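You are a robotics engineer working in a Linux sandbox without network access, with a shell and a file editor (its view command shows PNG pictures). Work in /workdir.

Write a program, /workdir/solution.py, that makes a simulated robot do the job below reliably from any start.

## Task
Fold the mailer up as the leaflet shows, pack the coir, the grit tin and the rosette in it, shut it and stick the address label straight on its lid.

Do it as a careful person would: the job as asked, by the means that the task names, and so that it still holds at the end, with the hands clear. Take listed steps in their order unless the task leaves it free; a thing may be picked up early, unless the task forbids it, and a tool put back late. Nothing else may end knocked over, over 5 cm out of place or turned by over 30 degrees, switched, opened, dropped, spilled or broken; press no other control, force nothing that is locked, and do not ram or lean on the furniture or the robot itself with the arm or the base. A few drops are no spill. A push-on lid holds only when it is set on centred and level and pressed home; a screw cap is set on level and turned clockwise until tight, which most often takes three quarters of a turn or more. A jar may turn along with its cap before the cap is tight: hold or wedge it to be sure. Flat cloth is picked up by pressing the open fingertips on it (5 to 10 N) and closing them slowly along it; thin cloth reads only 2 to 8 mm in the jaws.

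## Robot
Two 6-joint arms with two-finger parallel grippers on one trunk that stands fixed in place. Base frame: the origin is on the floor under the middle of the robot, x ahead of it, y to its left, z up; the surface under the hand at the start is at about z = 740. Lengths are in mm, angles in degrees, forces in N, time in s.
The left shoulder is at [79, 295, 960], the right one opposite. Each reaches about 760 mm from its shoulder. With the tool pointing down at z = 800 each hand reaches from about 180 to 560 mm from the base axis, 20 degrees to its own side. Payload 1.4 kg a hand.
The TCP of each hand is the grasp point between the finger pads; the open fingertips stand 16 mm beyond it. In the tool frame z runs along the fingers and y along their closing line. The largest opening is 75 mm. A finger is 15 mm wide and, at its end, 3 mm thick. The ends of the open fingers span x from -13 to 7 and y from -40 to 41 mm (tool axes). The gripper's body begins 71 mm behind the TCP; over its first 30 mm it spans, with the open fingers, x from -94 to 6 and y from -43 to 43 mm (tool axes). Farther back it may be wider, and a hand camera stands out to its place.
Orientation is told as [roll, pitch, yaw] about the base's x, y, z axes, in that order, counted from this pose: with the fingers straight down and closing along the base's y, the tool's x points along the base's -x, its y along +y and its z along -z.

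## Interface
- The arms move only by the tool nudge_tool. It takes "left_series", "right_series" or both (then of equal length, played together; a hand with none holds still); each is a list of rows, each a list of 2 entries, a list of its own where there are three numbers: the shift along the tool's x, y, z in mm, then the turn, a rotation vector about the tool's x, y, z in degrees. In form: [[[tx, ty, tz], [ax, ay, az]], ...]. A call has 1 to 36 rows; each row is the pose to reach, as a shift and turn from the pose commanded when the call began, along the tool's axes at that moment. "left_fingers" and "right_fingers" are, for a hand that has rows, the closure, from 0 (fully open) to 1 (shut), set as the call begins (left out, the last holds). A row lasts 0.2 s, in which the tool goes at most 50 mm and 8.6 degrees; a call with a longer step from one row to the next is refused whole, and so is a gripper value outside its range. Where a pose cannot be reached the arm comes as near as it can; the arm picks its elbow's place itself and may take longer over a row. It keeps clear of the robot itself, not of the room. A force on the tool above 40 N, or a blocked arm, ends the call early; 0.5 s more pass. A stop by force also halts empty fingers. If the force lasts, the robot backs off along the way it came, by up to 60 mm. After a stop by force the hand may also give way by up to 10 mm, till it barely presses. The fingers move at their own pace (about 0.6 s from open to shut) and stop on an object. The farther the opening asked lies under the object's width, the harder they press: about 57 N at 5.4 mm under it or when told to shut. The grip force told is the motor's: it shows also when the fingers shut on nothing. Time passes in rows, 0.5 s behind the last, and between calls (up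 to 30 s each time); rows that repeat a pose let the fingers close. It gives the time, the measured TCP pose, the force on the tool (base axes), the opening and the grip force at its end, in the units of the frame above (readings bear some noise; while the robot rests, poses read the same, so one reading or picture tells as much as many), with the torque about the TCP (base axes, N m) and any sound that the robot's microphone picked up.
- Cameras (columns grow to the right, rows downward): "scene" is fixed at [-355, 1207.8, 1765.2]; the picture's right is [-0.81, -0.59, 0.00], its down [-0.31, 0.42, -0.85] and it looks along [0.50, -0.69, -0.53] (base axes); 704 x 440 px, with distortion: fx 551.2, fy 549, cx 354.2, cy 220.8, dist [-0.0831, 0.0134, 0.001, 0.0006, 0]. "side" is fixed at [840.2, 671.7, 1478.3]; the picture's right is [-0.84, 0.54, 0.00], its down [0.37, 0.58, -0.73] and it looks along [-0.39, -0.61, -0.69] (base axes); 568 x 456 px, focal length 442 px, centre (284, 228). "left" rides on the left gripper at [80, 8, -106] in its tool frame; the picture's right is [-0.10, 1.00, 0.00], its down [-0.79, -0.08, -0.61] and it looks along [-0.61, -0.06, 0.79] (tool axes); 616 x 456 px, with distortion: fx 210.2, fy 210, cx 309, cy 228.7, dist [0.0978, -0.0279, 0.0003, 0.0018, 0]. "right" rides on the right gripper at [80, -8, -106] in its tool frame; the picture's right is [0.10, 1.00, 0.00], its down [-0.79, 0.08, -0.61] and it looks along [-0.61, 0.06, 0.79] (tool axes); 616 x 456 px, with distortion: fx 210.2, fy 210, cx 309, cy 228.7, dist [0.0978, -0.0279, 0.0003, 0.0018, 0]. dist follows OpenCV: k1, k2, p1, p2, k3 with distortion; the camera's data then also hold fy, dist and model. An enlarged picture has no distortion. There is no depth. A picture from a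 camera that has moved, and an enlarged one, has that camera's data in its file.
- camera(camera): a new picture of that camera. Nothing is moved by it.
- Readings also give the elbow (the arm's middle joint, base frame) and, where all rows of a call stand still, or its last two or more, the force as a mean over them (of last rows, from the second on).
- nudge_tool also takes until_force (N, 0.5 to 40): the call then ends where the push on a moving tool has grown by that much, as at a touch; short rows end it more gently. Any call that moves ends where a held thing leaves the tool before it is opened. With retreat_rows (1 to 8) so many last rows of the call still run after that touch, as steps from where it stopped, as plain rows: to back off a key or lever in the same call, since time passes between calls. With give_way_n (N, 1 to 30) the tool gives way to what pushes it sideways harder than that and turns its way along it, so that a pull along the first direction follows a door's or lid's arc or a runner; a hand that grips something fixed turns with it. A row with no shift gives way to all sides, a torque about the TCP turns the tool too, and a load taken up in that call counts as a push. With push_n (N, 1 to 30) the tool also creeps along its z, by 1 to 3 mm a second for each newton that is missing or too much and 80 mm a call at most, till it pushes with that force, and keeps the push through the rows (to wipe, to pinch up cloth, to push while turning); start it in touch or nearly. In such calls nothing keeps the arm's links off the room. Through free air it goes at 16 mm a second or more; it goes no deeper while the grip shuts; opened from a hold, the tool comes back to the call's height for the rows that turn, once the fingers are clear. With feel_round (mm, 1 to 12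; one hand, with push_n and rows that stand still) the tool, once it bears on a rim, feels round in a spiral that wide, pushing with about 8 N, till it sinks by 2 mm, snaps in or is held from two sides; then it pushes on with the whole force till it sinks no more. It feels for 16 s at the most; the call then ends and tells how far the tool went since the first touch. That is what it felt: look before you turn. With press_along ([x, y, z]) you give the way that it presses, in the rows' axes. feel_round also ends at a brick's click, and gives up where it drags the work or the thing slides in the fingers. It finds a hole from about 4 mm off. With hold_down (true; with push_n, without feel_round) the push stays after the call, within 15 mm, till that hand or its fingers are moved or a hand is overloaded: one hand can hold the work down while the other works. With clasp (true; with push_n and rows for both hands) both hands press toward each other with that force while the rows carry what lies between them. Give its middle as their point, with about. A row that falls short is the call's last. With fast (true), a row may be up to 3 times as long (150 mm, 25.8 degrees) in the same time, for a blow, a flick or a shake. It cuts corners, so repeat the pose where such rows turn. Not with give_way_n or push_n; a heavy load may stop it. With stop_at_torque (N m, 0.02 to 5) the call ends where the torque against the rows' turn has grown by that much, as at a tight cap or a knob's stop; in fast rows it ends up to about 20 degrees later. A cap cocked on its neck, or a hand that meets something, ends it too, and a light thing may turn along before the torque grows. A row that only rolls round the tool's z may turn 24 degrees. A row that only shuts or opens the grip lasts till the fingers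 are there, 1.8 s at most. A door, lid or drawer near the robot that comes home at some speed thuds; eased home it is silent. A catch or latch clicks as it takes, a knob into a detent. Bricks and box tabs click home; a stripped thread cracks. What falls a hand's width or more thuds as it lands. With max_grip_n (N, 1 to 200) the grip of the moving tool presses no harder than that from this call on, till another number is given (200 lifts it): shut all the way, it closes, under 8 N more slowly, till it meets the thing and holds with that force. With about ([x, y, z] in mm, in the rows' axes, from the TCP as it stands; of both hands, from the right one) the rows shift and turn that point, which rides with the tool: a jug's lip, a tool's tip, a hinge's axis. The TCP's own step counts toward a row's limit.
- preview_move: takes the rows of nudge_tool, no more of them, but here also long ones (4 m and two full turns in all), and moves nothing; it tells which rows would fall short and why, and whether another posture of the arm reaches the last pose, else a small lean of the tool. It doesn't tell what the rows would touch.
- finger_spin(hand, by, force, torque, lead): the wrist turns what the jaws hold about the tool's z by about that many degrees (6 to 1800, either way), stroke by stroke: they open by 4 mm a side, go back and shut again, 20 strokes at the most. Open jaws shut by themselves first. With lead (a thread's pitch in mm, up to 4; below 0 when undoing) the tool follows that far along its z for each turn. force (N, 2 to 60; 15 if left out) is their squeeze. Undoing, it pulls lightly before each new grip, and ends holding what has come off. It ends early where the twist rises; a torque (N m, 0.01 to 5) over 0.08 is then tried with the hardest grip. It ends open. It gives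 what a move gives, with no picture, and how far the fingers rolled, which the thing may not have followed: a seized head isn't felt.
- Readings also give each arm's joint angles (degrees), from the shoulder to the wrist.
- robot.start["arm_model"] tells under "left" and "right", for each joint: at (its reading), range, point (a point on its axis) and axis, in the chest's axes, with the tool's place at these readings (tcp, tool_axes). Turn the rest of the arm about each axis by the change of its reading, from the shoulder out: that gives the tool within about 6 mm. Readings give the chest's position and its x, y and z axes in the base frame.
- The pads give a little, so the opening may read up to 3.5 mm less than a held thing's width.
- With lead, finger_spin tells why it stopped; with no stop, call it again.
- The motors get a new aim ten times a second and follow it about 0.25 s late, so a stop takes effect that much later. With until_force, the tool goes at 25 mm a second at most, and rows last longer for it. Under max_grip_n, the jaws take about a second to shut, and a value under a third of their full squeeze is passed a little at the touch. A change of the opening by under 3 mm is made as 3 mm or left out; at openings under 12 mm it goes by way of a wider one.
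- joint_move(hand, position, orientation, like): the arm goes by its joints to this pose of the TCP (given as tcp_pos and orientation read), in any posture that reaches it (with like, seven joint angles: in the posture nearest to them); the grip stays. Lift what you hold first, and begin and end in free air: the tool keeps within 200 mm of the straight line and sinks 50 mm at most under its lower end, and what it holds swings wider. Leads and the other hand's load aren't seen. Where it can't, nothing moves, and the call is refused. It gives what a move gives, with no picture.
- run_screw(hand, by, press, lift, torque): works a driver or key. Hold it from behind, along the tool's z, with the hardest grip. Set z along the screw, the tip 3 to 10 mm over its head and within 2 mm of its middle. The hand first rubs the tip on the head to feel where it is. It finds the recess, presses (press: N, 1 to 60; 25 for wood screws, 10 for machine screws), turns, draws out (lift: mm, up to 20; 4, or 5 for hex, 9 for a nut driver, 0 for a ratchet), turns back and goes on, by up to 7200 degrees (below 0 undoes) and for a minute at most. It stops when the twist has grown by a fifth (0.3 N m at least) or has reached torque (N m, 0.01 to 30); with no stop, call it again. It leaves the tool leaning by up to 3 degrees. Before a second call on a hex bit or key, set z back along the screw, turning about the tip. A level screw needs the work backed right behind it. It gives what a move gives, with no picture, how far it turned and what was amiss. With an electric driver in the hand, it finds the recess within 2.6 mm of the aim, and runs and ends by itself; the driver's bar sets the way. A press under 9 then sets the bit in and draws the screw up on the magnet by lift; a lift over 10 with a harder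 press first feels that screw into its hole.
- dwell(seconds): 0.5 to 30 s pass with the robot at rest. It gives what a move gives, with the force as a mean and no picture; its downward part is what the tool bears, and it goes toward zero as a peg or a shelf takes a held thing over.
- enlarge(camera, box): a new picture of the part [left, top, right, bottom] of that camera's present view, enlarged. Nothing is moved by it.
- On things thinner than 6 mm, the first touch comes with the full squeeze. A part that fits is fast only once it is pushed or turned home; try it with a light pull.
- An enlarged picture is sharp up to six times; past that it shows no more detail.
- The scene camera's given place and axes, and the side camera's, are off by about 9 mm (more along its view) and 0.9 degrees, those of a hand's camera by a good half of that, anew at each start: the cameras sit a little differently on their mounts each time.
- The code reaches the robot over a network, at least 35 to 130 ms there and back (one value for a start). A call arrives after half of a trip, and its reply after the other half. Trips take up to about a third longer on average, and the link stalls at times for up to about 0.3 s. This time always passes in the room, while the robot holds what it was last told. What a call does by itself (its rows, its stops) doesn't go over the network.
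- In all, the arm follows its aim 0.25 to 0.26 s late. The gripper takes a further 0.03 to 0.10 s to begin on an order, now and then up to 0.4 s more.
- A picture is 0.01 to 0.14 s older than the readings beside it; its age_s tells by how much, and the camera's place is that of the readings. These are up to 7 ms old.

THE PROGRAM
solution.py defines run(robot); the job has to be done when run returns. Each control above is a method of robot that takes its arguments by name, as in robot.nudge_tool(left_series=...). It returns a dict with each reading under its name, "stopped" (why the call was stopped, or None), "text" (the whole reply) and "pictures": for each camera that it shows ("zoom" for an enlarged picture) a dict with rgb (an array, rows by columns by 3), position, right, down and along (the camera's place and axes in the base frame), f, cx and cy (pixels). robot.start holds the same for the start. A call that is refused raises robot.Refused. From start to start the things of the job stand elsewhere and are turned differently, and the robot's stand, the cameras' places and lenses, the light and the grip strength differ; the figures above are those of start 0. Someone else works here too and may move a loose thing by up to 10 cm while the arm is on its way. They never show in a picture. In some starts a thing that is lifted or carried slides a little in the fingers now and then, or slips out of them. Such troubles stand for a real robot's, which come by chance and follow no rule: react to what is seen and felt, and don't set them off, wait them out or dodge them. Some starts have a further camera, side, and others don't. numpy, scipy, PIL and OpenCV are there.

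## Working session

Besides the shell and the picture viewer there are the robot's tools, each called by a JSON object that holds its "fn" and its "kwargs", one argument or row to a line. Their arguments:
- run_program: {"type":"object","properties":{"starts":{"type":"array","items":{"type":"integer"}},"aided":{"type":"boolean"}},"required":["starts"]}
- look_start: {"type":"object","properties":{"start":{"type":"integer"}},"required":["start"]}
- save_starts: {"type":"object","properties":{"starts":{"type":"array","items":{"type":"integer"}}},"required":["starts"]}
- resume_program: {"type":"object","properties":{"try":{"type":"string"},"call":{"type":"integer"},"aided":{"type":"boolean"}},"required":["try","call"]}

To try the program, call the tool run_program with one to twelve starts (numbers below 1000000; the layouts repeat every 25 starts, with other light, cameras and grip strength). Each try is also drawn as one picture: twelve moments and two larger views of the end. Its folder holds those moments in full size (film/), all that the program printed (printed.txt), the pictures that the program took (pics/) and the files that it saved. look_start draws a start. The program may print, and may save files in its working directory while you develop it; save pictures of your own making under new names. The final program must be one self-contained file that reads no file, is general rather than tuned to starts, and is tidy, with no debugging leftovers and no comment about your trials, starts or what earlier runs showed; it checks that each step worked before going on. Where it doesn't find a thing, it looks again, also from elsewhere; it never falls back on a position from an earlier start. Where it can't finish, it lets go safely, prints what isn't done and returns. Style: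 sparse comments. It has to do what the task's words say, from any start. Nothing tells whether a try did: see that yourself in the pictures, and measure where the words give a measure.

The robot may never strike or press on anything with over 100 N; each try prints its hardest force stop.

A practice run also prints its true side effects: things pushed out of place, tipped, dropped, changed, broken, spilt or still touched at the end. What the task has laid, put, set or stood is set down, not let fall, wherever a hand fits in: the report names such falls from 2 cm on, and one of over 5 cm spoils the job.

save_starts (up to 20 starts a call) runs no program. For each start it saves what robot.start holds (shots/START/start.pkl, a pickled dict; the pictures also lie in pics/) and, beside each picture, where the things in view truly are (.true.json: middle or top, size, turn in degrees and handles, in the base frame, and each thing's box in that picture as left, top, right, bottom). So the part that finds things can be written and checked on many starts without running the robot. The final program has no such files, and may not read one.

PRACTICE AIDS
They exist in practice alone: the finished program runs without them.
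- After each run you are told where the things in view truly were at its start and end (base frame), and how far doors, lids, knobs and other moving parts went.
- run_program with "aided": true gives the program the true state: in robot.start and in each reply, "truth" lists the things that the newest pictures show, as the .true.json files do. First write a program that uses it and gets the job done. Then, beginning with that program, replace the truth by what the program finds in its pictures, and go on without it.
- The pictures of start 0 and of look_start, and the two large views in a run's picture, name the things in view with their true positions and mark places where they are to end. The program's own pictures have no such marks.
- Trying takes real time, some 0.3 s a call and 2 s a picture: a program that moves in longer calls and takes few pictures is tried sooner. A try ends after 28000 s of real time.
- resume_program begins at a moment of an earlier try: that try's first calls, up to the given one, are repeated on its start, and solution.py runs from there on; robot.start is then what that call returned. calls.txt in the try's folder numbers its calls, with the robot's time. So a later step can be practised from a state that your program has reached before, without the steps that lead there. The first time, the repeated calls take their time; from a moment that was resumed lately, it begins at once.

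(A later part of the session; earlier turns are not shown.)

View /workdir/v/a.png

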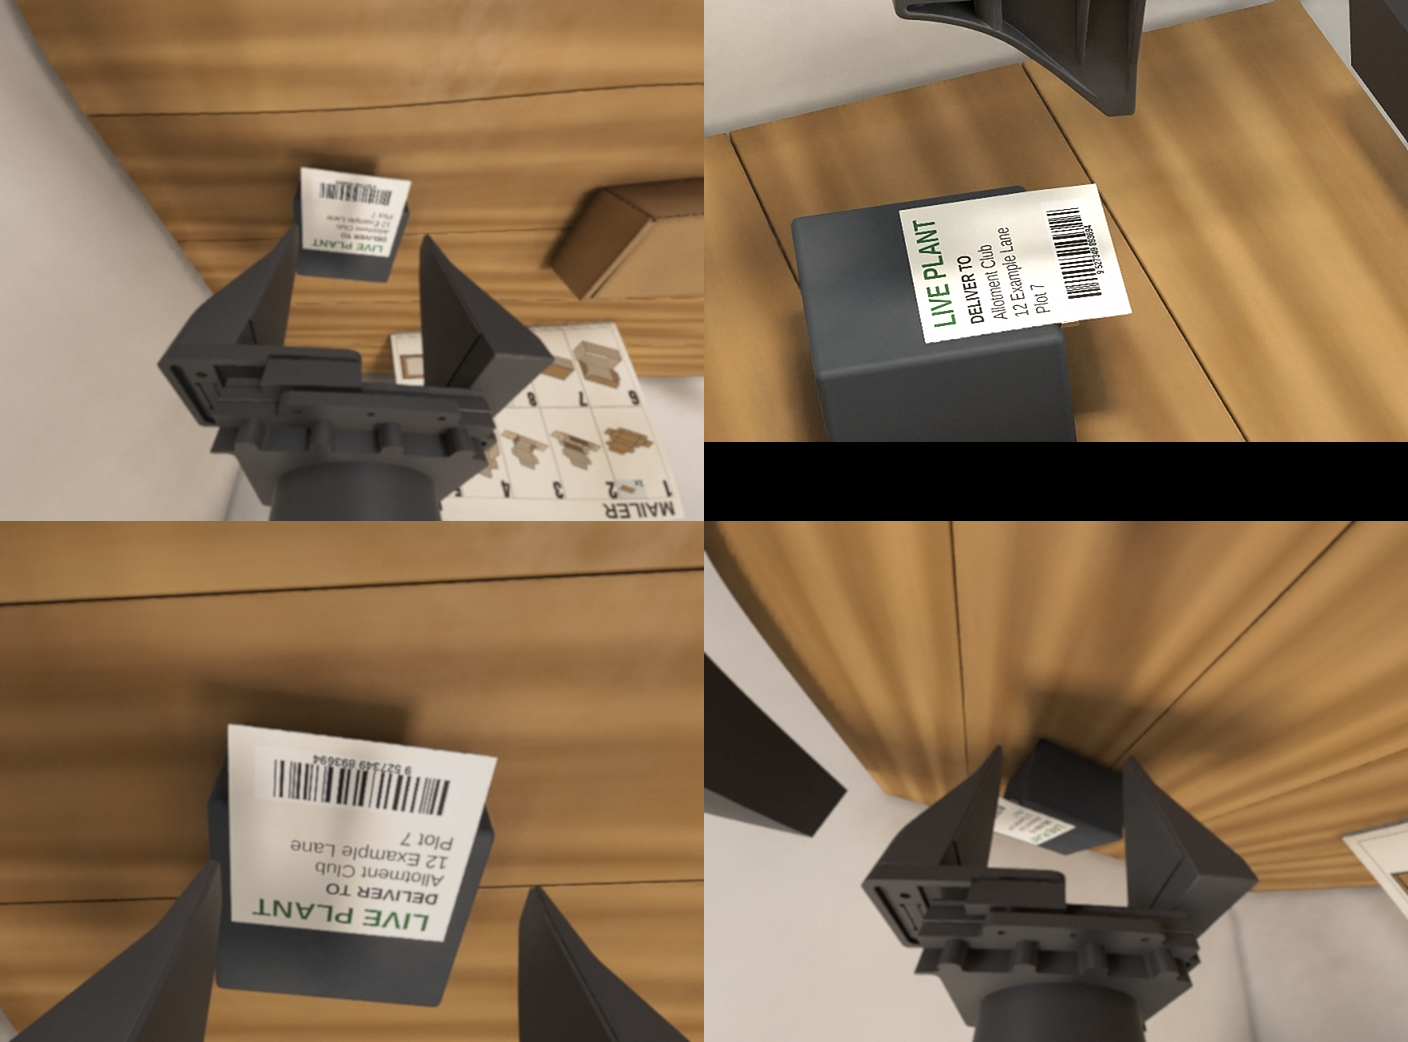

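```bash
cd /workdir && ls && wc -l kin.py see.py bot.py job.py dev.py core.py steps.py solution.py && cat kin.py bot.py
```

```text
__pycache__
bot.py
cat.py
chk.py
ck
core.py
dev.py
job.py
keep
kin.py
lg
lib0.py
lint.py
model.py
pics
plotlay.py
runs
see.py
shots
solution.py
start0
steps.py
t1.py
t2.py
t3.py
t4.py
t5.py
v
vis.py
   55 kin.py
  176 see.py
  145 bot.py
  133 job.py
   76 dev.py
  124 core.py
  206 steps.py
   14 solution.py
  929 total
import numpy as np, cv2
from scipy.spatial.transform import Rotation
from scipy.optimize import least_squares
from scipy.ndimage import gaussian_filter1d
L,R='left','right'
SG={L:1,R:-1}
OTHER={L:R,R:L}
TABLE=740.
def vec(*v): return np.array(v,float)
def norm(v,axis=None): return np.linalg.norm(v,axis=axis)
def unit(v): return np.asarray(v,float)/norm(v)
def sd(a): return np.sin(np.radians(a))
def cd(a): return np.cos(np.radians(a))
def rv(v): return cv2.Rodrigues(np.radians(vec(*v)))[0]
def logR(Q): return np.degrees(Rotation.from_matrix(Q).as_rotvec())
UP=vec(0,0,1)
DOWN=np.diag([-1.,1,-1])
TIP=vec(1,0,16)
EDGE=vec(7,0,16)
LIMITS=vec((-148,173),(-88,118),(2,175),(-88,88),(2,178),(-118,118))
STIFFNESS=vec(280,400,400,25,15,10)
def fk(h,q):
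    "Points and axes of the six joints, then the TCP, and the tool's axes."
    y=300*SG[h]
    P=vec((60,y,919),(80,y,960),(80,y,1224),(325,y,1284),(325,y,1210),(325,y,1174.7),(281,y,1043.7))
    A=vec((0,0,-SG[h]),(0,1,0),(0,1,0),(0,1,0),(SG[h],0,0),(0,0,SG[h])); T=DOWN
    for i,angle in enumerate(q-vec(0,0,90,90,90,0)):
        Q=rv(A[i]*angle); P[i+1:]=P[i]+(P[i+1:]-P[i])@Q.T; A[i+1:]=A[i+1:]@Q.T; T=Q@T
    return P,A,T
def ik(h,p,T):
    "Joint angles for a pose, and the margin that is left to the limits."
    W=p+T@(-44,0,-166.3)-(60,300*SG[h],960); az=np.degrees(np.arctan2(W[1],W[0])); Q=rv((0,0,-az)); W=Q@W; T=Q@T
    pitch=np.degrees(np.arctan2(-T[0,2],-T[2,2])); side=np.degrees(np.arcsin(np.clip(T[1,2],-1,1)))
    x,z=W[0]-20+74*sd(pitch),W[2]+74*cd(pitch); upper,fore,far=264,np.hypot(245,60),np.hypot(x,z)
    bend=np.degrees(np.arccos(np.clip((far**2-upper**2-fore**2)/(2*upper*fore),-1,1)))
    q2=np.degrees(np.arctan2(x,z)-np.arctan2(fore*sd(bend),upper+fore*cd(bend))); q3=bend+13.76
    Q=(rv((0,pitch,0))@rv((side,0,0))).T@T@DOWN
    q=vec(-SG[h]*az,q2,q3,180+pitch-q2-q3,90+SG[h]*side,SG[h]*np.degrees(np.arctan2(Q[1,0],Q[0,0])))
    return q,min((q-LIMITS[:,0]).min(),(LIMITS[:,1]-q).min(),(upper+fore-far)/2)
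def axes(z,x):
    z=unit(z); x=unit(x-z*(x@z))
    return np.stack([x,np.cross(z,x),z],1)
# An arm's errors: joint offsets, shift and turn of its foot, shift and turn of its camera.
SPREAD=np.repeat([1.,2.5,4,.6,7,.5],3)
def true_pose(h,q,err):
    P,A,T=fk(h,q); sag=np.zeros(6)
    sag[3:5]=.0045*np.cross(A[3:5],P[6]+T@(-35,0,-95)-P[3:5])@-UP
    P,A,T=fk(h,q+err[:6]+sag); Q=rv(err[9:12])
    return P[1]+err[6:9]+Q@(P[6]-P[1]),Q@T
def read_pose(h,pose,err):
    "What the readings show when the tool truly is at this pose."
    p,T=pose
    for _ in range(2):
        q=ik(h,p,T)[0]; P,A,T0=fk(h,q); p1,T1=true_pose(h,q,err); p,T=pose[0]+P[6]-p1,T0@T1.T@pose[1]
    return p,T
from see import *
JOINTS=[0,1,3,4,5,6]
def lean(ahead=0,out=0):
    "Direction from fingertip to wrist for a lean away from the robot and outward."
    return unit([np.tan(np.radians(ahead)),np.tan(np.radians(out)),1])
def slant(rise,around): return vec(cd(rise)*sd(around),cd(rise)*cd(around),sd(rise))
def heading(c):
    "The camera's side of the hand: 0 is outward, -90 is toward the robot."
    return vec(sd(c),cd(c),0)
class Frame:
    "A place on the table. Each hand sees it mirrored: a runs away from the robot and b outward."
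    def __init__(s,x,y,yaw):
        s.o=vec(x,y,TABLE); s.yaw=yaw; s.R=rv((0,0,yaw))
    def axes(s,h): return s.R*(1,SG[h],1)
    def __call__(s,h,tip,up=UP,cam=-90,at=TIP,pad=None):
        A=s.axes(h); T=axes(-A@up,A@(heading(cam) if np.isscalar(cam) else vec(*cam))); p=s.o+A@vec(*tip)-T@at
        if pad is not None: p=p-T[:,1]*np.sign(T[:,1]@A@vec(*pad))*norm(pad)
        return p,T
    def local(s,h,X): return s.axes(h).T@(X-s.o)
    def moved(s,a=0,b=0,turn=0): return Frame(*(s.o+s.R@(a,b,0))[:2],s.yaw+turn)
def reading(r,h):
    T=Rotation.from_euler('xyz',r[h+'_orientation'],degrees=True).as_matrix()@DOWN
    return vec(*r[h+'_tcp_pos']),T,vec(*r[h+'_joint angles'])[JOINTS]
class Shot:
    "A hand's picture, with the camera's place in the tool's axes."
    def __init__(s,h,picture,r):
        s.h=h; s.cam=Cam(picture); p,T,s.q=reading(r,h); s.mount=T.T@(s.cam.o-p),T.T@s.cam.R
    def place(s,err):
        p,T=true_pose(s.h,s.q,err)
        return p+T@(s.mount[0]+err[12:15]),T@rv(err[15:])@s.mount[1]
    def view(s,err):
        s.cam.o,s.cam.R=s.place(err[s.h])
        return s.cam
def calibrate(sights,tips,blank):
    "Both arms' errors and the blank's place, from where each picture shows the blank and the fingertips."
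    def unpack(z): return {L:z[:18]*SPREAD,R:z[18:36]*SPREAD},Mailer(blank.o+(*z[36:38]*30,0),rv(UP*z[38]*5)@blank.R)
    def misfit(z):
        err,box=unpack(z); out=[]
        for shot,o,Q in sights:
            o1,Q1=shot.place(err[shot.h]); d=np.r_[(box.o+box.R@(o+160*Q[:,2])-o1-160*Q1[:,2])/.9,np.degrees(cv2.Rodrigues(box.R@Q@Q1.T)[0][:,0])/.22]
            out+=list(d/np.sqrt(1+norm(d)/4))
        for shot,rays,points in tips:
            e=err[shot.h]; d=(points-shot.mount[0]-e[12:15])@rv(e[15:])@shot.mount[1]; d=(d[:,:2]/d[:,2:]-rays).ravel()*300
            out+=list(d/np.sqrt(1+norm(d)/4))
        return np.r_[out,z]
    return unpack(least_squares(misfit,np.zeros(39),method='lm',ftol=1e-4).x)
def sight(shot,box):
    return shot,box.R.T@(shot.cam.o-box.o),box.R.T@shot.cam.R
def tip_sight(shot,width):
    points=vec((6.2,-2-width/2,16),(6.2,2+width/2,16)) if width>10 else vec((5.9,0,16))
    cam=shot.cam; found=fingertips(cam,cam.px((points-shot.mount[0])@shot.mount[1]@cam.R.T+cam.o))
    return [] if found is None else [(shot,(cam.ray(found)@cam.R)[:,:2],points)]
class Failed(Exception):
    "A step did not work."
class Bot:
    "The two arms, commanded and read in true poses."
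    def __init__(s,robot):
        s.robot=robot; s.last=robot.start; s.err={h:np.zeros(18) for h in SG}; s.cmd={}; s.pressed={}; s.stop=None
        s.sync(L,R)
    def call(s,name,**kw):
        r=getattr(s.robot,name)(**kw)
        if 'left_tcp_pos' in r: s.last=r
        return r
    def pose(s,h):
        p,T,q=reading(s.last,h); P,_,T0=fk(h,q); p1,T1=true_pose(h,q,s.err[h])
        return p+p1-P[6],T1@T0.T@T
    def tip(s,h,at=TIP):
        p,T=s.pose(h)
        return p+T@at
    def force(s,h): return vec(*s.last.get(h+'_mean force',s.last[h+'_wrist_force']))
    def width(s,h): return s.last[h+'_grip_width']
    def sync(s,*hands):
        for h in hands: s.cmd[h]=s.pose(h)
    def level(s,h): s.cmd[h]=np.r_[s.cmd[h][0][:2],s.pose(h)[0][2]],s.cmd[h][1]
    def send(s,rows,jaws=None,along=None,**options):
        "Plays poses; tells whether all of them were played."
        for i in range(0,len(next(iter(rows.values()))),36):
            args=dict(options)
            for h in rows:
                p0,T0=read_pose(h,s.cmd[h],s.err[h]); poses=[read_pose(h,row,s.err[h]) for row in rows[h][i:i+36]]
                args[h+'_series']=[[(T0.T@(p-p0)).round(3).tolist(),logR(T0.T@T).round(3).tolist()] for p,T in poses]
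                if jaws and h in jaws: args[h+'_fingers']=1-jaws[h]/75
                if along is not None: args['press_along']=(s.cmd[h][1].T@unit(along)).round(4).tolist()
                s.cmd[h]=rows[h][i:i+36][-1]
            r=s.call('nudge_tool',**args); s.stop=r['stopped'] or ('out of reach' if 'out of reach' in r['text'] else None)
            if s.stop:
                s.sync(*rows)
                return False
        return True
    def insist(s,ways,jaws=None,**options):
        "A move that goes on when card gives way between the fingers."
        for _ in range(3):
            if s.go(ways,jaws,**options) or 'left the tool' not in s.stop: break
    def go(s,ways,jaws=None,step=25,turn=6,rest=0,**options):
        "Moves the hands together through their lists of poses."
        ways={h:[s.cmd[h]]+(w if isinstance(w,list) else [w]) for h,w in ways.items()}; rows={h:[] for h in ways}
        for k in range(1,max(map(len,ways.values()))):
            legs={h:(w[min(k-1,len(w)-1)],w[min(k,len(w)-1)]) for h,w in ways.items()}
            n=1+int(max(max(norm(b[0]-a[0])/step,norm(logR(a[1].T@b[1]))/turn) for a,b in legs.values()))
            for h,(a,b) in legs.items():
                d=logR(a[1].T@b[1]); rows[h]+=[(a[0]+(b[0]-a[0])*i/n,a[1]@rv(d*i/n)) for i in range(1,n+1)]
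        return s.send({h:w+w[-1:]*rest for h,w in rows.items()},jaws,**options)
    def travel(s,goals,jaws=None,step=35,**options):
        "Straight moves in free air on which the wrists turn as their joints do."
        ways={}
        for h,(p,T) in goals.items():
            p0,T0=s.cmd[h]; q0,q1=ik(h,p0,T0)[0],ik(h,p,T)[0]
            ways[h]=[(p0+(p-p0)*k,fk(h,q0+(q1-q0)*k)[2]) for k in (1/3,2/3)]+[(p,T)]
        return s.go(ways,jaws,step,8,1,**options)
    def shift(s,ways,jaws=None,**options):
        return s.send({h:[(s.cmd[h][0]+d,s.cmd[h][1]) for d in ds] for h,ds in ways.items()},jaws,**options)
    def jaws(s,h,width,rows=2,**options): return s.shift({h:[0*UP]*rows},{h:width},**options)
    def settle(s,*hands,tries=2,tol=1.2):
        "Takes out what a hand in free air stands off its command."
        goal=dict(s.cmd)
        for _ in range(tries):
            off={h:goal[h][0]-s.pose(h)[0] for h in hands}
            if max(map(norm,off.values()))<tol: break
            if not s.shift({h:[d*min(.8,12/(norm(d)+1e-9))]*2 for h,d in off.items()}): return
        s.cmd.update(goal)
    def turn(s,h,axis,angle,at,step=3,jaws=None,**options):
        p,T=s.cmd[h]; c=p+T@at; n=int(abs(angle)/step)+1; turns=[rv(axis*angle*min(1,i/n)) for i in range(1,n+2)]
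        return s.send({h:[(c+Q@(p-c),Q@T) for Q in turns]},jaws,**options)
    def feel(s,h,force=8):
        "Lowers the hand till it stands on something."
        for rows in (5,3,3,3,3,3):
            z=s.tip(h)[2]; s.shift({h:[0*UP]*rows},push_n=force,along=-UP)
            if z-s.tip(h)[2]<1 or s.force(h)[2]>force+1: break
        s.level(h)
    def hold(s,h,force=22):
        s.feel(h); s.pressed[h]=0*UP; more=force-8
        for _ in range(3):
            d=give(h,s.pose(h),-UP*more,TIP); n=int(norm(d)/8)+1; s.pressed[h]=s.pressed[h]+d
            s.shift({h:[d*min(1,i/n) for i in range(1,n+2)]}); more=force+2-s.force(h)[2]
            if more<5: break
    def unhold(s,h,away=50*UP):
        d=-s.pressed.pop(h,0*UP); s.shift({h:[d/2,d,d]+[d+away*i/3 for i in (1,2,3,3)]}); s.sync(h)
    def shot(s,h):
        r=s.call('camera',camera=h)
        return Shot(h,r['pictures'][h],s.last)
def give(h,pose,force,at):
    "How far the command has to lead for a fingertip to push with this force."
    P,A,T=fk(h,ik(h,*pose)[0]); J=np.cross(A,(P[6]+T@at-P[:6])/1000).T
    return 1000*J@(J.T@force/STIFFNESS)
def lead(h,pose,force,at=EDGE): return pose[0]+give(h,pose,force,at),pose[1]
```

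```bash
cd /workdir && cat job.py dev.py solution.py
```

```text
from bot import *
def watch(B,M,h,*names,**k): return lambda t,h=h: B.st(M,t,h,*names,**k)  #D
def side_watch(B,M,h): return watch(B,M,h,'outer','top','inner','front ear','back ear','front','back',side=h)  #D
def ear_pose(M,h,end,angle,r,wall,z,off,cam,ahead,out,force):
    "end is -1 for a front ear and 1 for a back ear."
    n=vec(-end*cd(angle),-sd(angle),0); p=vec(end*(64+z*cd(wall)/sd(wall)-r*sd(angle)),100+r*cd(angle),z)-n*off
    return lead(h,M(h,p,lean(ahead,out),cam,vec(4,0,16)),M.axes(h)@n*force)
def back_ear(B,M,h,start=-35,wall=84):
    s=watch(B,M,h,'back ear','back','front',at=vec(4,0,16))
    def P(angle,r=45,off=4,force=2,z=36):
        grip=[np.interp(angle,[-55,0,30,60,90,120,150],v) for v in ([240,240,228,212,202,200,200],[5,-10,-20,-27,-28,-31,-35],[34,34,32,30,22,20,20])]
        return ear_pose(M,h,1,angle,r,wall,z,off,*grip,force)
    B.go({h:[P(0,110,0,0,120),P(start,92,26,0,50),P(start,90,26,0),P(start,40,24,0)]},{h:0},rest=1); s('behind')
    for w in [[(start,36),(0,34)],[(30,34),(60,35)],[(90,36),(120,38)],[(140,40),(160,42)],[(176,44,4,5)]]:
        B.go({h:[P(*v) for v in w]},step=8,rest=1)
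    s('in')
    B.go({h:[P(140,44,4,0),P(110,44,4,0),P(100,40,4,0,60),P(100,40,4,0,95)]},step=15,rest=1); s('off')
def front_ear(B,M,h,wall=80):
    s=watch(B,M,h,'front ear','front','back',at=vec(4,0,16))
    P=lambda angle,r=45,off=4,force=2,z=36: ear_pose(M,h,-1,angle,r,wall,z,off,208,-6+max(0,angle)/25,8+max(0,angle)/12,force)
    B.go({h:[P(0,52,24,0,100),P(0,50,24,0)]},{h:0},rest=1); s('behind')
    for w in [[(20,42),(45,42),(70,42)],[(90,42),(120,42)],[(140,44),(165,44)],[(176,44,4,5)]]:
        B.go({h:[P(*v) for v in w]},step=8,rest=1)
    s('in')
    B.go({h:[P(140,44,4,0),P(110,44,4,0),P(100,40,4,0,60),P(100,40,4,0,95)]},step=15,rest=1); s('off')
def side_pose(M,h,b,z,out,w=0,force=(0,0),finger=-1,ahead=-29,a=-12):
    "finger is -1 for the inner finger and 1 for the outer one."
    up=unit(vec(np.tan(np.radians(ahead)),sd(out),cd(out)))
    return lead(h,M(h,(a,b,z),up,pad=vec(0,finger*cd(out),-finger*sd(out))*(w/2+1e-3)),M.axes(h)@vec(0,*force),TIP)
def raise_side(B,M,h,tilt=15):
    s=side_watch(B,M,h); S=lambda *a,**k: side_pose(M,h,*a,**k)
    o=OTHER[h]; p,T=B.cmd[o]; pivot=p+T@TIP
    def tilted(angle): Q=rv(M.R@(SG[h]*angle,0,0)); return pivot+Q@(p-pivot),Q@T
    def P(angle,outer,out,r=60,off=3,force=3):
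        a=angle+outer; hinge=vec(-100+203*cd(angle),203*sd(angle))
        return S(*hinge+r*vec(cd(a),sd(a))+off*vec(sd(a),-cd(a)),out,force=force*vec(-sd(a),cd(a)))
    B.go({h:S(245,190,30)},{h:0}); B.go({o:tilted(tilt)},turn=3,rest=1); s('tilted')
    B.go({h:[S(270,130,50),S(262,80,58)]},rest=1); s('near')
    B.go({h:P(tilt,0,62,60,10,0)},step=12,rest=1); s('under')
    for v in [(tilt,20,56),(tilt*.6,40,52),(0,62,48),(0,88,45)]:
        B.go({h:P(*v),o:tilted(v[0])},step=8,turn=3,rest=1); s(v[1])
def roll(B,M,h):
    s=side_watch(B,M,h); S=lambda *a,**k: side_pose(M,h,*a,**k)
    B.go({h:S(110,105,42,0,(-3,0))},step=8,rest=1); s('up')
    B.go({h:S(104,110,42,75,(-3,0))},{h:75},step=8,rest=1); s('open')
    B.go({h:S(72,102,45,75,(-3,-2))},step=8,rest=1); s('over')
    B.go({h:S(54,72,45,75,(0,-4))},step=8,rest=1); s('down')
    for w,out,z in [(60,34,22),(52,18,15),(46,0,9),(32,0,9),(20,0,10),(0,0,10)]:
        B.insist({h:S(106,z,out,max(w,10),(0,0),1)},{h:w},rest=2); s(w)
    B.jaws(h,36); s('open')
    B.zoom('scene',M.o+(0,-60,40),90,'s3')
def tow(B,h,M,T):
    "Slides the box, held by a wall, from M to T."
    p,A=B.cmd[h]; Q=T.R@M.R.T
    B.go({h:(T.o+Q@(p-M.o),Q@A)},step=15,turn=4,rest=2); B.st(T,'towed',h,'front','back')
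def hold_ears(B,M,h,a=2):
    s=side_watch(B,M,h); S=lambda b,z,a=a: side_pose(M,h,b,z,0,ahead=-34,a=a)
    B.go({h:[S(170,100,-10),S(106,90,-8),S(106,40),S(106,13)]},{h:46},rest=1); B.settle(h); s('over')
    B.go({h:S(100,13)},{h:20},rest=1); B.settle(h); B.jaws(h,0); s('shut')
def seat(B,M,h):
    s=side_watch(B,M,h); S=lambda *a,**k: side_pose(M,h,*a,**k)
    B.go({h:[S(100,60,0),S(100,92,0)]}); B.go({h:S(99.5,84,0,a=5)},{h:0},rest=2); B.settle(h); s('over')
    B.hold(h,22); s('pressed'); B.unhold(h,20*UP); s('off')
def hold_side(B,M,h):
    s=side_watch(B,M,h); S=lambda b,z: side_pose(M,h,b,z,0,ahead=-30,a=0)
    B.go({h:[S(100,95),S(100,30)]},{h:36},rest=1); B.settle(h); B.jaws(h,0); s('held')
def let_go(B,M,h):
    B.jaws(h,40); B.shift({h:[UP*z for z in (10,30,50,70,90,110)]})

def grasp(place,side,tilt):
    "A hand that closes across `side` and leans toward it, with its fingertips at `place`."
    T=axes(-UP*cd(tilt)-side*sd(tilt),side)
    return place-T@vec(3,0,16),T
def lifted(pose,z): return pose[0]+UP*z,pose[1]
def pack(B,M,name,width,land,b,tilt):
    t=B.th[name]; c=B.X(t['centre']); c[2]=t['foot_top_z'][0]+5
    sides=[rv(UP*(t['yaw']+k))[:,0] for k in ((0,180) if name=='coir' else range(0,360,15))]
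    side=max(sides,key=lambda v:ik(L,*grasp(c,v,tilt))[1]); G=grasp(c,side,tilt); print(name,ik(L,*G))
    B.go({L:[lifted(B.cmd[L],max(0,900-B.cmd[L][0][2])),lifted(G,120),lifted(G,60)]},{L:min(75,width+22)},step=40,rest=1); B.pic(L,'g'+name[0])
    B.go({L:G},step=15,rest=1); B.settle(L); B.jaws(L,0,rows=6,max_grip_n=12); print(B.width(L),B.last['left_grasp_force'])
    P=lambda b,z: grasp(M.o+M.R@(-2,b,z),M.R[:,1],tilt)
    B.go({L:[lifted(G,20),lifted(G,95),P(land,105)]},step=30,rest=1); B.settle(L); print(B.width(L)); B.pic(L,'h'+name[0])
    B.go({L:[P(land,30),P(land,10),P(b,9)]},step=12,rest=1); B.st(M,'down',L,'lid')
    B.jaws(L,B.width(L)+10,max_grip_n=200); B.go({L:[P(b+10*sd(tilt),25),P(b+30*sd(tilt),110)]},step=20)
    print(name,M.local(L,B.X(B.th[name]['centre'])),B.th[name]['tilt']); B.st(M,'up',L,'lid')
def lid_watch(B,M,h): return watch(B,M,h,'lid','tuck','left wing','right wing')  #D
def hold_front(B,M,h,b=60):
    P=lambda z,a=-62.5: M(h,(a,b,z),lean(0,15),0)
    B.travel({h:P(120,-75)},{h:30}); B.go({h:[P(85),P(42)]},rest=1); B.settle(h); B.jaws(h,0); lid_watch(B,M,h)('held')
def leave_front(B,M,h):
    B.jaws(h,30); B.shift({h:[M.axes(h)@(-z/8,z/3,z) for z in (10,30,50,80,110)]}); B.travel({h:M(h,(-60,230,170),lean(-10,10),-30)})
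def on_lid(lid,u,v=0):
    "A point u along the lid from its hinge and v off its inner face."
    return vec(64-u*sd(lid)-v*cd(lid),0,70+u*cd(lid)-v*sd(lid))
def fold_wing(B,M,h,lid):
    s=lid_watch(B,M,h)
    def P(angle,r=48,off=5,force=3):
        n=on_lid(lid,0,cd(angle))-on_lid(lid,0)-vec(0,sd(angle),0)
        return lead(h,M(h,on_lid(lid,66,r*sd(angle))+(0,93+r*cd(angle),0)-n*off,slant(40,np.interp(angle,[0,60,165],[0,-5,-45])),(0,0,-1)),M.axes(h)@n*force,TIP)
    B.travel({h:P(0,110,25,0)},{h:0}); B.go({h:P(0,46,25,0)},rest=1); s('behind')
    for w in [(0,25,50),(75,100),(120,140),(155,),(168,)]:
        B.go({h:[P(v) for v in w]},step=10,rest=1); s(w[-1])
    B.go({h:[P(v,48,5,0) for v in (140,110,80,60)]+[P(50,48,30,0),P(40,100,30,0)]},step=20,rest=1); s('off')
def fold_tuck(B,M,h,lid):
    s=lid_watch(B,M,h)
    def P(angle,r=30,down=0):
        w=vec(-sd(angle),0,cd(angle)); inc=np.interp(angle,[20,80],[38,25])
        return M(h,on_lid(lid,125)+(0,25+(r-30)*.8,-down)+w*r,w*cd(inc)+(0,sd(inc),0),0)
    B.travel({h:P(5,95)},{h:50}); B.go({h:P(5)},rest=1); B.jaws(h,0); s('shut')
    for w in [(25,30,6),(50,30,10),(70,30,12),(84,30,12),(45,30,0)]:
        B.go({h:P(*w)},step=12,turn=5,rest=1); s(w[0])
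    B.jaws(h,30); B.go({h:P(45,95)},rest=1); s('off')
def shut(B,M,h,lid,tuck):
    s=lid_watch(B,M,h); o=OTHER[h]
    def P(lid,tuck,w,tilt,r=42,off=2):
        a=lid+tuck; p=on_lid(lid,125)+r*vec(-sd(a),0,cd(a))+off*vec(cd(a),0,sd(a))
        return M(h,p+(0,10,0),lean(-tilt,8),0,pad=vec(-cd(tilt),0,-sd(tilt))*w/2)
    start=P(lid,tuck,75,25,42,18)
    B.travel({h:lifted(start,45)},{h:75}); B.go({h:start},rest=1); s('behind')
    for v in [(lid+2,55,75,24),(6,75,75,22),(14,95,75,20),(26,105,75,18),(36,110,75,15)]:
        B.go({h:P(*v)},step=8,rest=1); s(v[:2])
    for v in [(37,115,60,13),(38,122,48,12),(38,130,38,13)]:
        B.insist({h:P(*v)},{h:v[2]},step=8,rest=2); s(v[:2])
    for lid in (48,58,66,72):
        B.insist({h:P(lid,130,38,lid-25)},step=8,rest=1); s(lid)
    B.zoom('scene',M.o+(0,0,80),100,'s1')
    Q=lambda lid,off: M(o,on_lid(lid,55,-off)+(0,45,0),lean(-3,25),0)
    B.travel({o:Q(72,70)},{o:0}); B.go({o:Q(72,0)},step=10,rest=1); s('held',o)
    p,T=B.cmd[h]; B.insist({h:(p-T[:,2]*50,T)},step=8,rest=1); s('out')
    for lid in (80,86,92):
        B.go({o:Q(lid,-3)},step=5,rest=1); s(lid,o)
    B.hold(o,15); s('pressed',o); B.zoom('scene',M.o+(0,0,80),100,'s2'); B.unhold(o,70*UP); s('free',o)
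    B.call('dwell',seconds=10); s('later',o); B.zoom('scene',M.o+(0,0,80),100,'s3')
import sys, pickle, glob, os, traceback
from bot import *
from PIL import Image
np.set_printoptions(precision=1,suppress=True,linewidth=200)
FULL={'front':'front wall','back':'back wall','lid':'lid','tuck':'tuck flap'}
for k in SG: FULL.update({k+' '+a:k+' '+b for a,b in [('front ear',)*2,('back ear',)*2,('wing','lid wing'),('outer','outer wall'),('top','wall top'),('inner','inner wall')]})
def extra(r): return [l for l in r['text'].split('\n') if l and not l.startswith(('left_','right_','chest','time_s','left joints','right joints'))]
class Dev(Bot):
    n=0; gauge=None
    def __init__(s,robot):
        s.th={}; s.note(robot.start); super().__init__(robot)
    def note(s,r):
        for t in r.get('truth',[]): s.th[t['name']]=t
        if r.get('truth'): s.fresh={t['name'] for t in r['truth']}
    def call(s,name,**kw):
        s.n+=1; r=super().call(name,**kw); s.note(r)
        if 1:
            for e in [e for e in extra(r) if 'stops so far' not in e and (name not in ('camera','enlarge') or 'heard' in e)]: print('    #%d'%s.n,e[:50]+'..'+e[64:170] if 'out of reach' in e else e[:130])
        return r
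    def set_gauge(s,box):
        if 'mailer' not in s.th: return
        m=s.th['mailer']; Q=box.R@rv((0,0,-m['yaw']-90)); s.gauge=Q,box.o-Q@(*m['centre'][:2],740); print('gauge',box.o[:2]-m['centre'][:2],logR(Q)[2].round(1))
    def X(s,p): return s.gauge[0]@p+s.gauge[1]
    def truth(s):
        m=s.th['mailer']; return Frame(*s.X(m['centre'])[:2],m['yaw']+90+logR(s.gauge[0])[2])
    def angles(s): return {n:s.th['mailer '+f]['now'] for n,f in FULL.items() if 'mailer '+f in s.th}
    def st(s,M,tag,h,*names,at=TIP,side=None):
        if 'mailer' not in s.th: return print(tag,h[0],M.local(h,s.tip(h,at)).round(),'F',s.force(h).round(),'w%.0f'%s.width(h))
        T=s.truth(); d=M.R.T@(T.o-M.o); full=lambda n:'mailer '+FULL.get(n,FULL.get((side or h)+' '+n))
        A=' '.join('%s=%s'%(''.join(w[0] for w in n.split()) if ' ' in n else n[:3],'%.0f'%s.th[full(n)]['now'] if full(n) in s.fresh else '?') for n in names)
        print(tag,h[0],M.local(h,s.tip(h,at)).round().astype(int),'F',(M.axes(h).T@s.force(h)).round().astype(int),'w%.0f'%s.width(h),A,'M %.0f %.0f r%.0f t%.0f'%(*d[:2],T.yaw-M.yaw,s.th['mailer']['tilt']))
    def all(s): print('  ALL',' | '.join(f"{n} {a:.0f}" for n,a in s.angles().items() if abs(a)>2),'| M',s.truth().o[:2],'%.0f'%s.truth().yaw)
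    def pic(s,cam,name=None):
        p=s.call('camera',camera=cam)['pictures'][cam]
        if name: Image.fromarray(p['rgb']).save(name+'.png')
        return p
    def zoom(s,cam,X,w,name):
        if not hasattr(s,'cams'): s.cams={}
        if cam not in s.cams: s.cams[cam]=Cam(s.pic(cam))
        c=s.cams[cam].px(X); H,W=s.cams[cam].rgb.shape[:2]; h=w*H/W; x=np.clip(c[0],w,W-w); y=np.clip(c[1],h,H-h)
        Image.fromarray(s.call('enlarge',camera=cam,box=[int(x-w),int(y-h),int(x+w),int(y+h)])['pictures']['zoom']['rgb']).save(name+'.png')
    def model(s):
        T=s.truth(); m=s.th['mailer']; box=Mailer(T.o,T.R,s.angles())
        if m['tilt']:
            def off(v):
                b=Mailer(T.o+v[:3],T.R@rv(v[3:]),box.A); Q,t=b.panels(); out=[]
                for n,f in [('base',0),*FULL.items()]:
                    k='mailer '+f if f else 'mailer'
                    if k in s.fresh and n.split()[-1] in ('base','front','back','outer','inner','top'):
                        P=np.array(PARTS[n][3]); i=NAMES.index(n); out+=list(Q[i]@(*(P.min(0)+P.max(0))/2,0)+t[i]-s.X(s.th[k]['centre']))
                return np.r_[out,v*.05]
            v=least_squares(off,np.zeros(6)).x; box=Mailer(T.o+v[:3],T.R@rv(v[3:]),box.A)
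        return box
    def keep(s,h,tag):
        shot=s.shot(h); pickle.dump((shot.h,shot.cam.rgb,*shot.place(s.err[h]),s.model(),[n for n,f in FULL.items() if 'mailer '+f in s.fresh]),open('/workdir/keep/%s_%s.pkl'%(os.getcwd().split('/')[-1][:3]+'%d'%s.last['time_s'],tag),'wb'))
    def __getstate__(s): return {k:v for k,v in s.__dict__.items() if k!='robot'}
def key(r): return '/workdir/ck/%.1f_%.1f_%.1f.pkl'%(r['time_s'],*r['left_tcp_pos'][:2])
def mark(B,stage):
    B.stage=stage; os.makedirs('/workdir/ck',exist_ok=True); pickle.dump(B,open(key(B.last),'wb')); print('== %s /%d t=%.0f'%(stage,B.n,B.last['time_s']))
def begin(robot):
    sys.stdout=open('log.txt','w',buffering=1)
    if robot.start['time_s']==0: B=Dev(robot); B.stage=None; return B
    now=vec(robot.start['time_s'],*robot.start['left_tcp_pos'][:2]); far=lambda f: round(norm((vec(*map(float,f.split('/')[-1][:-4].split('_')))-now)*(.5,1,1)),2)
    fs=[f for f in glob.glob('/workdir/ck/*.pkl') if far(f)<3]
    if not fs:
        f=max([f for f in glob.glob('/workdir/ck/*.pkl') if float(f.split('/')[-1].split('_')[0])<now[0]],key=os.path.getmtime); print('older',f)
        B=pickle.load(open(f,'rb')); B.robot=robot; B.last=robot.start; B.note(robot.start); B.sync(L,R); return B
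    B=pickle.load(open(min(fs,key=far),'rb')); B.robot=robot; return B
def play(robot,stages,until=None):
    B=begin(robot); names=[n for n,f in stages]
    for n,f in stages[names.index(B.stage) if B.stage else 0:]:
        mark(B,n)
        if n==until: return
        try: f(B)
        except Failed as e: print('FAILED',e); B.all(); return
    mark(B,'end')
import sys; sys.path.insert(0,'/workdir')
from dev import *
from job import *
def run(robot):
    B=begin(robot); M=B.truth()
    B.travel({L:M(L,(-100,260,170),lean(-10,10),-30)})
    t=B.th['address label']; c=B.X(t['centre']); F=Frame(c[0],c[1],t['yaw']+90)
    B.travel({R:F(R,(-50,0,170),lean(-5,0),-90)},{R:75}); B.pic(R,'a1')
    for k in ('address label','label feeder','mailer lid'): print({a:b for a,b in B.th[k].items()})
    B.zoom('scene',c,50,'a2')
    Image.fromarray(B.call('enlarge',camera=R,box=[180,70,436,260])['pictures']['zoom']['rgb']).save('a3.png')
    B.travel({R:F(R,(-10,-130,70),lean(0,-25),180+20)},{R:75}); B.pic(R,'a4')
    B.travel({R:F(R,(-50,0,170),lean(-5,0),-90)})
    mark(B,'label')
```

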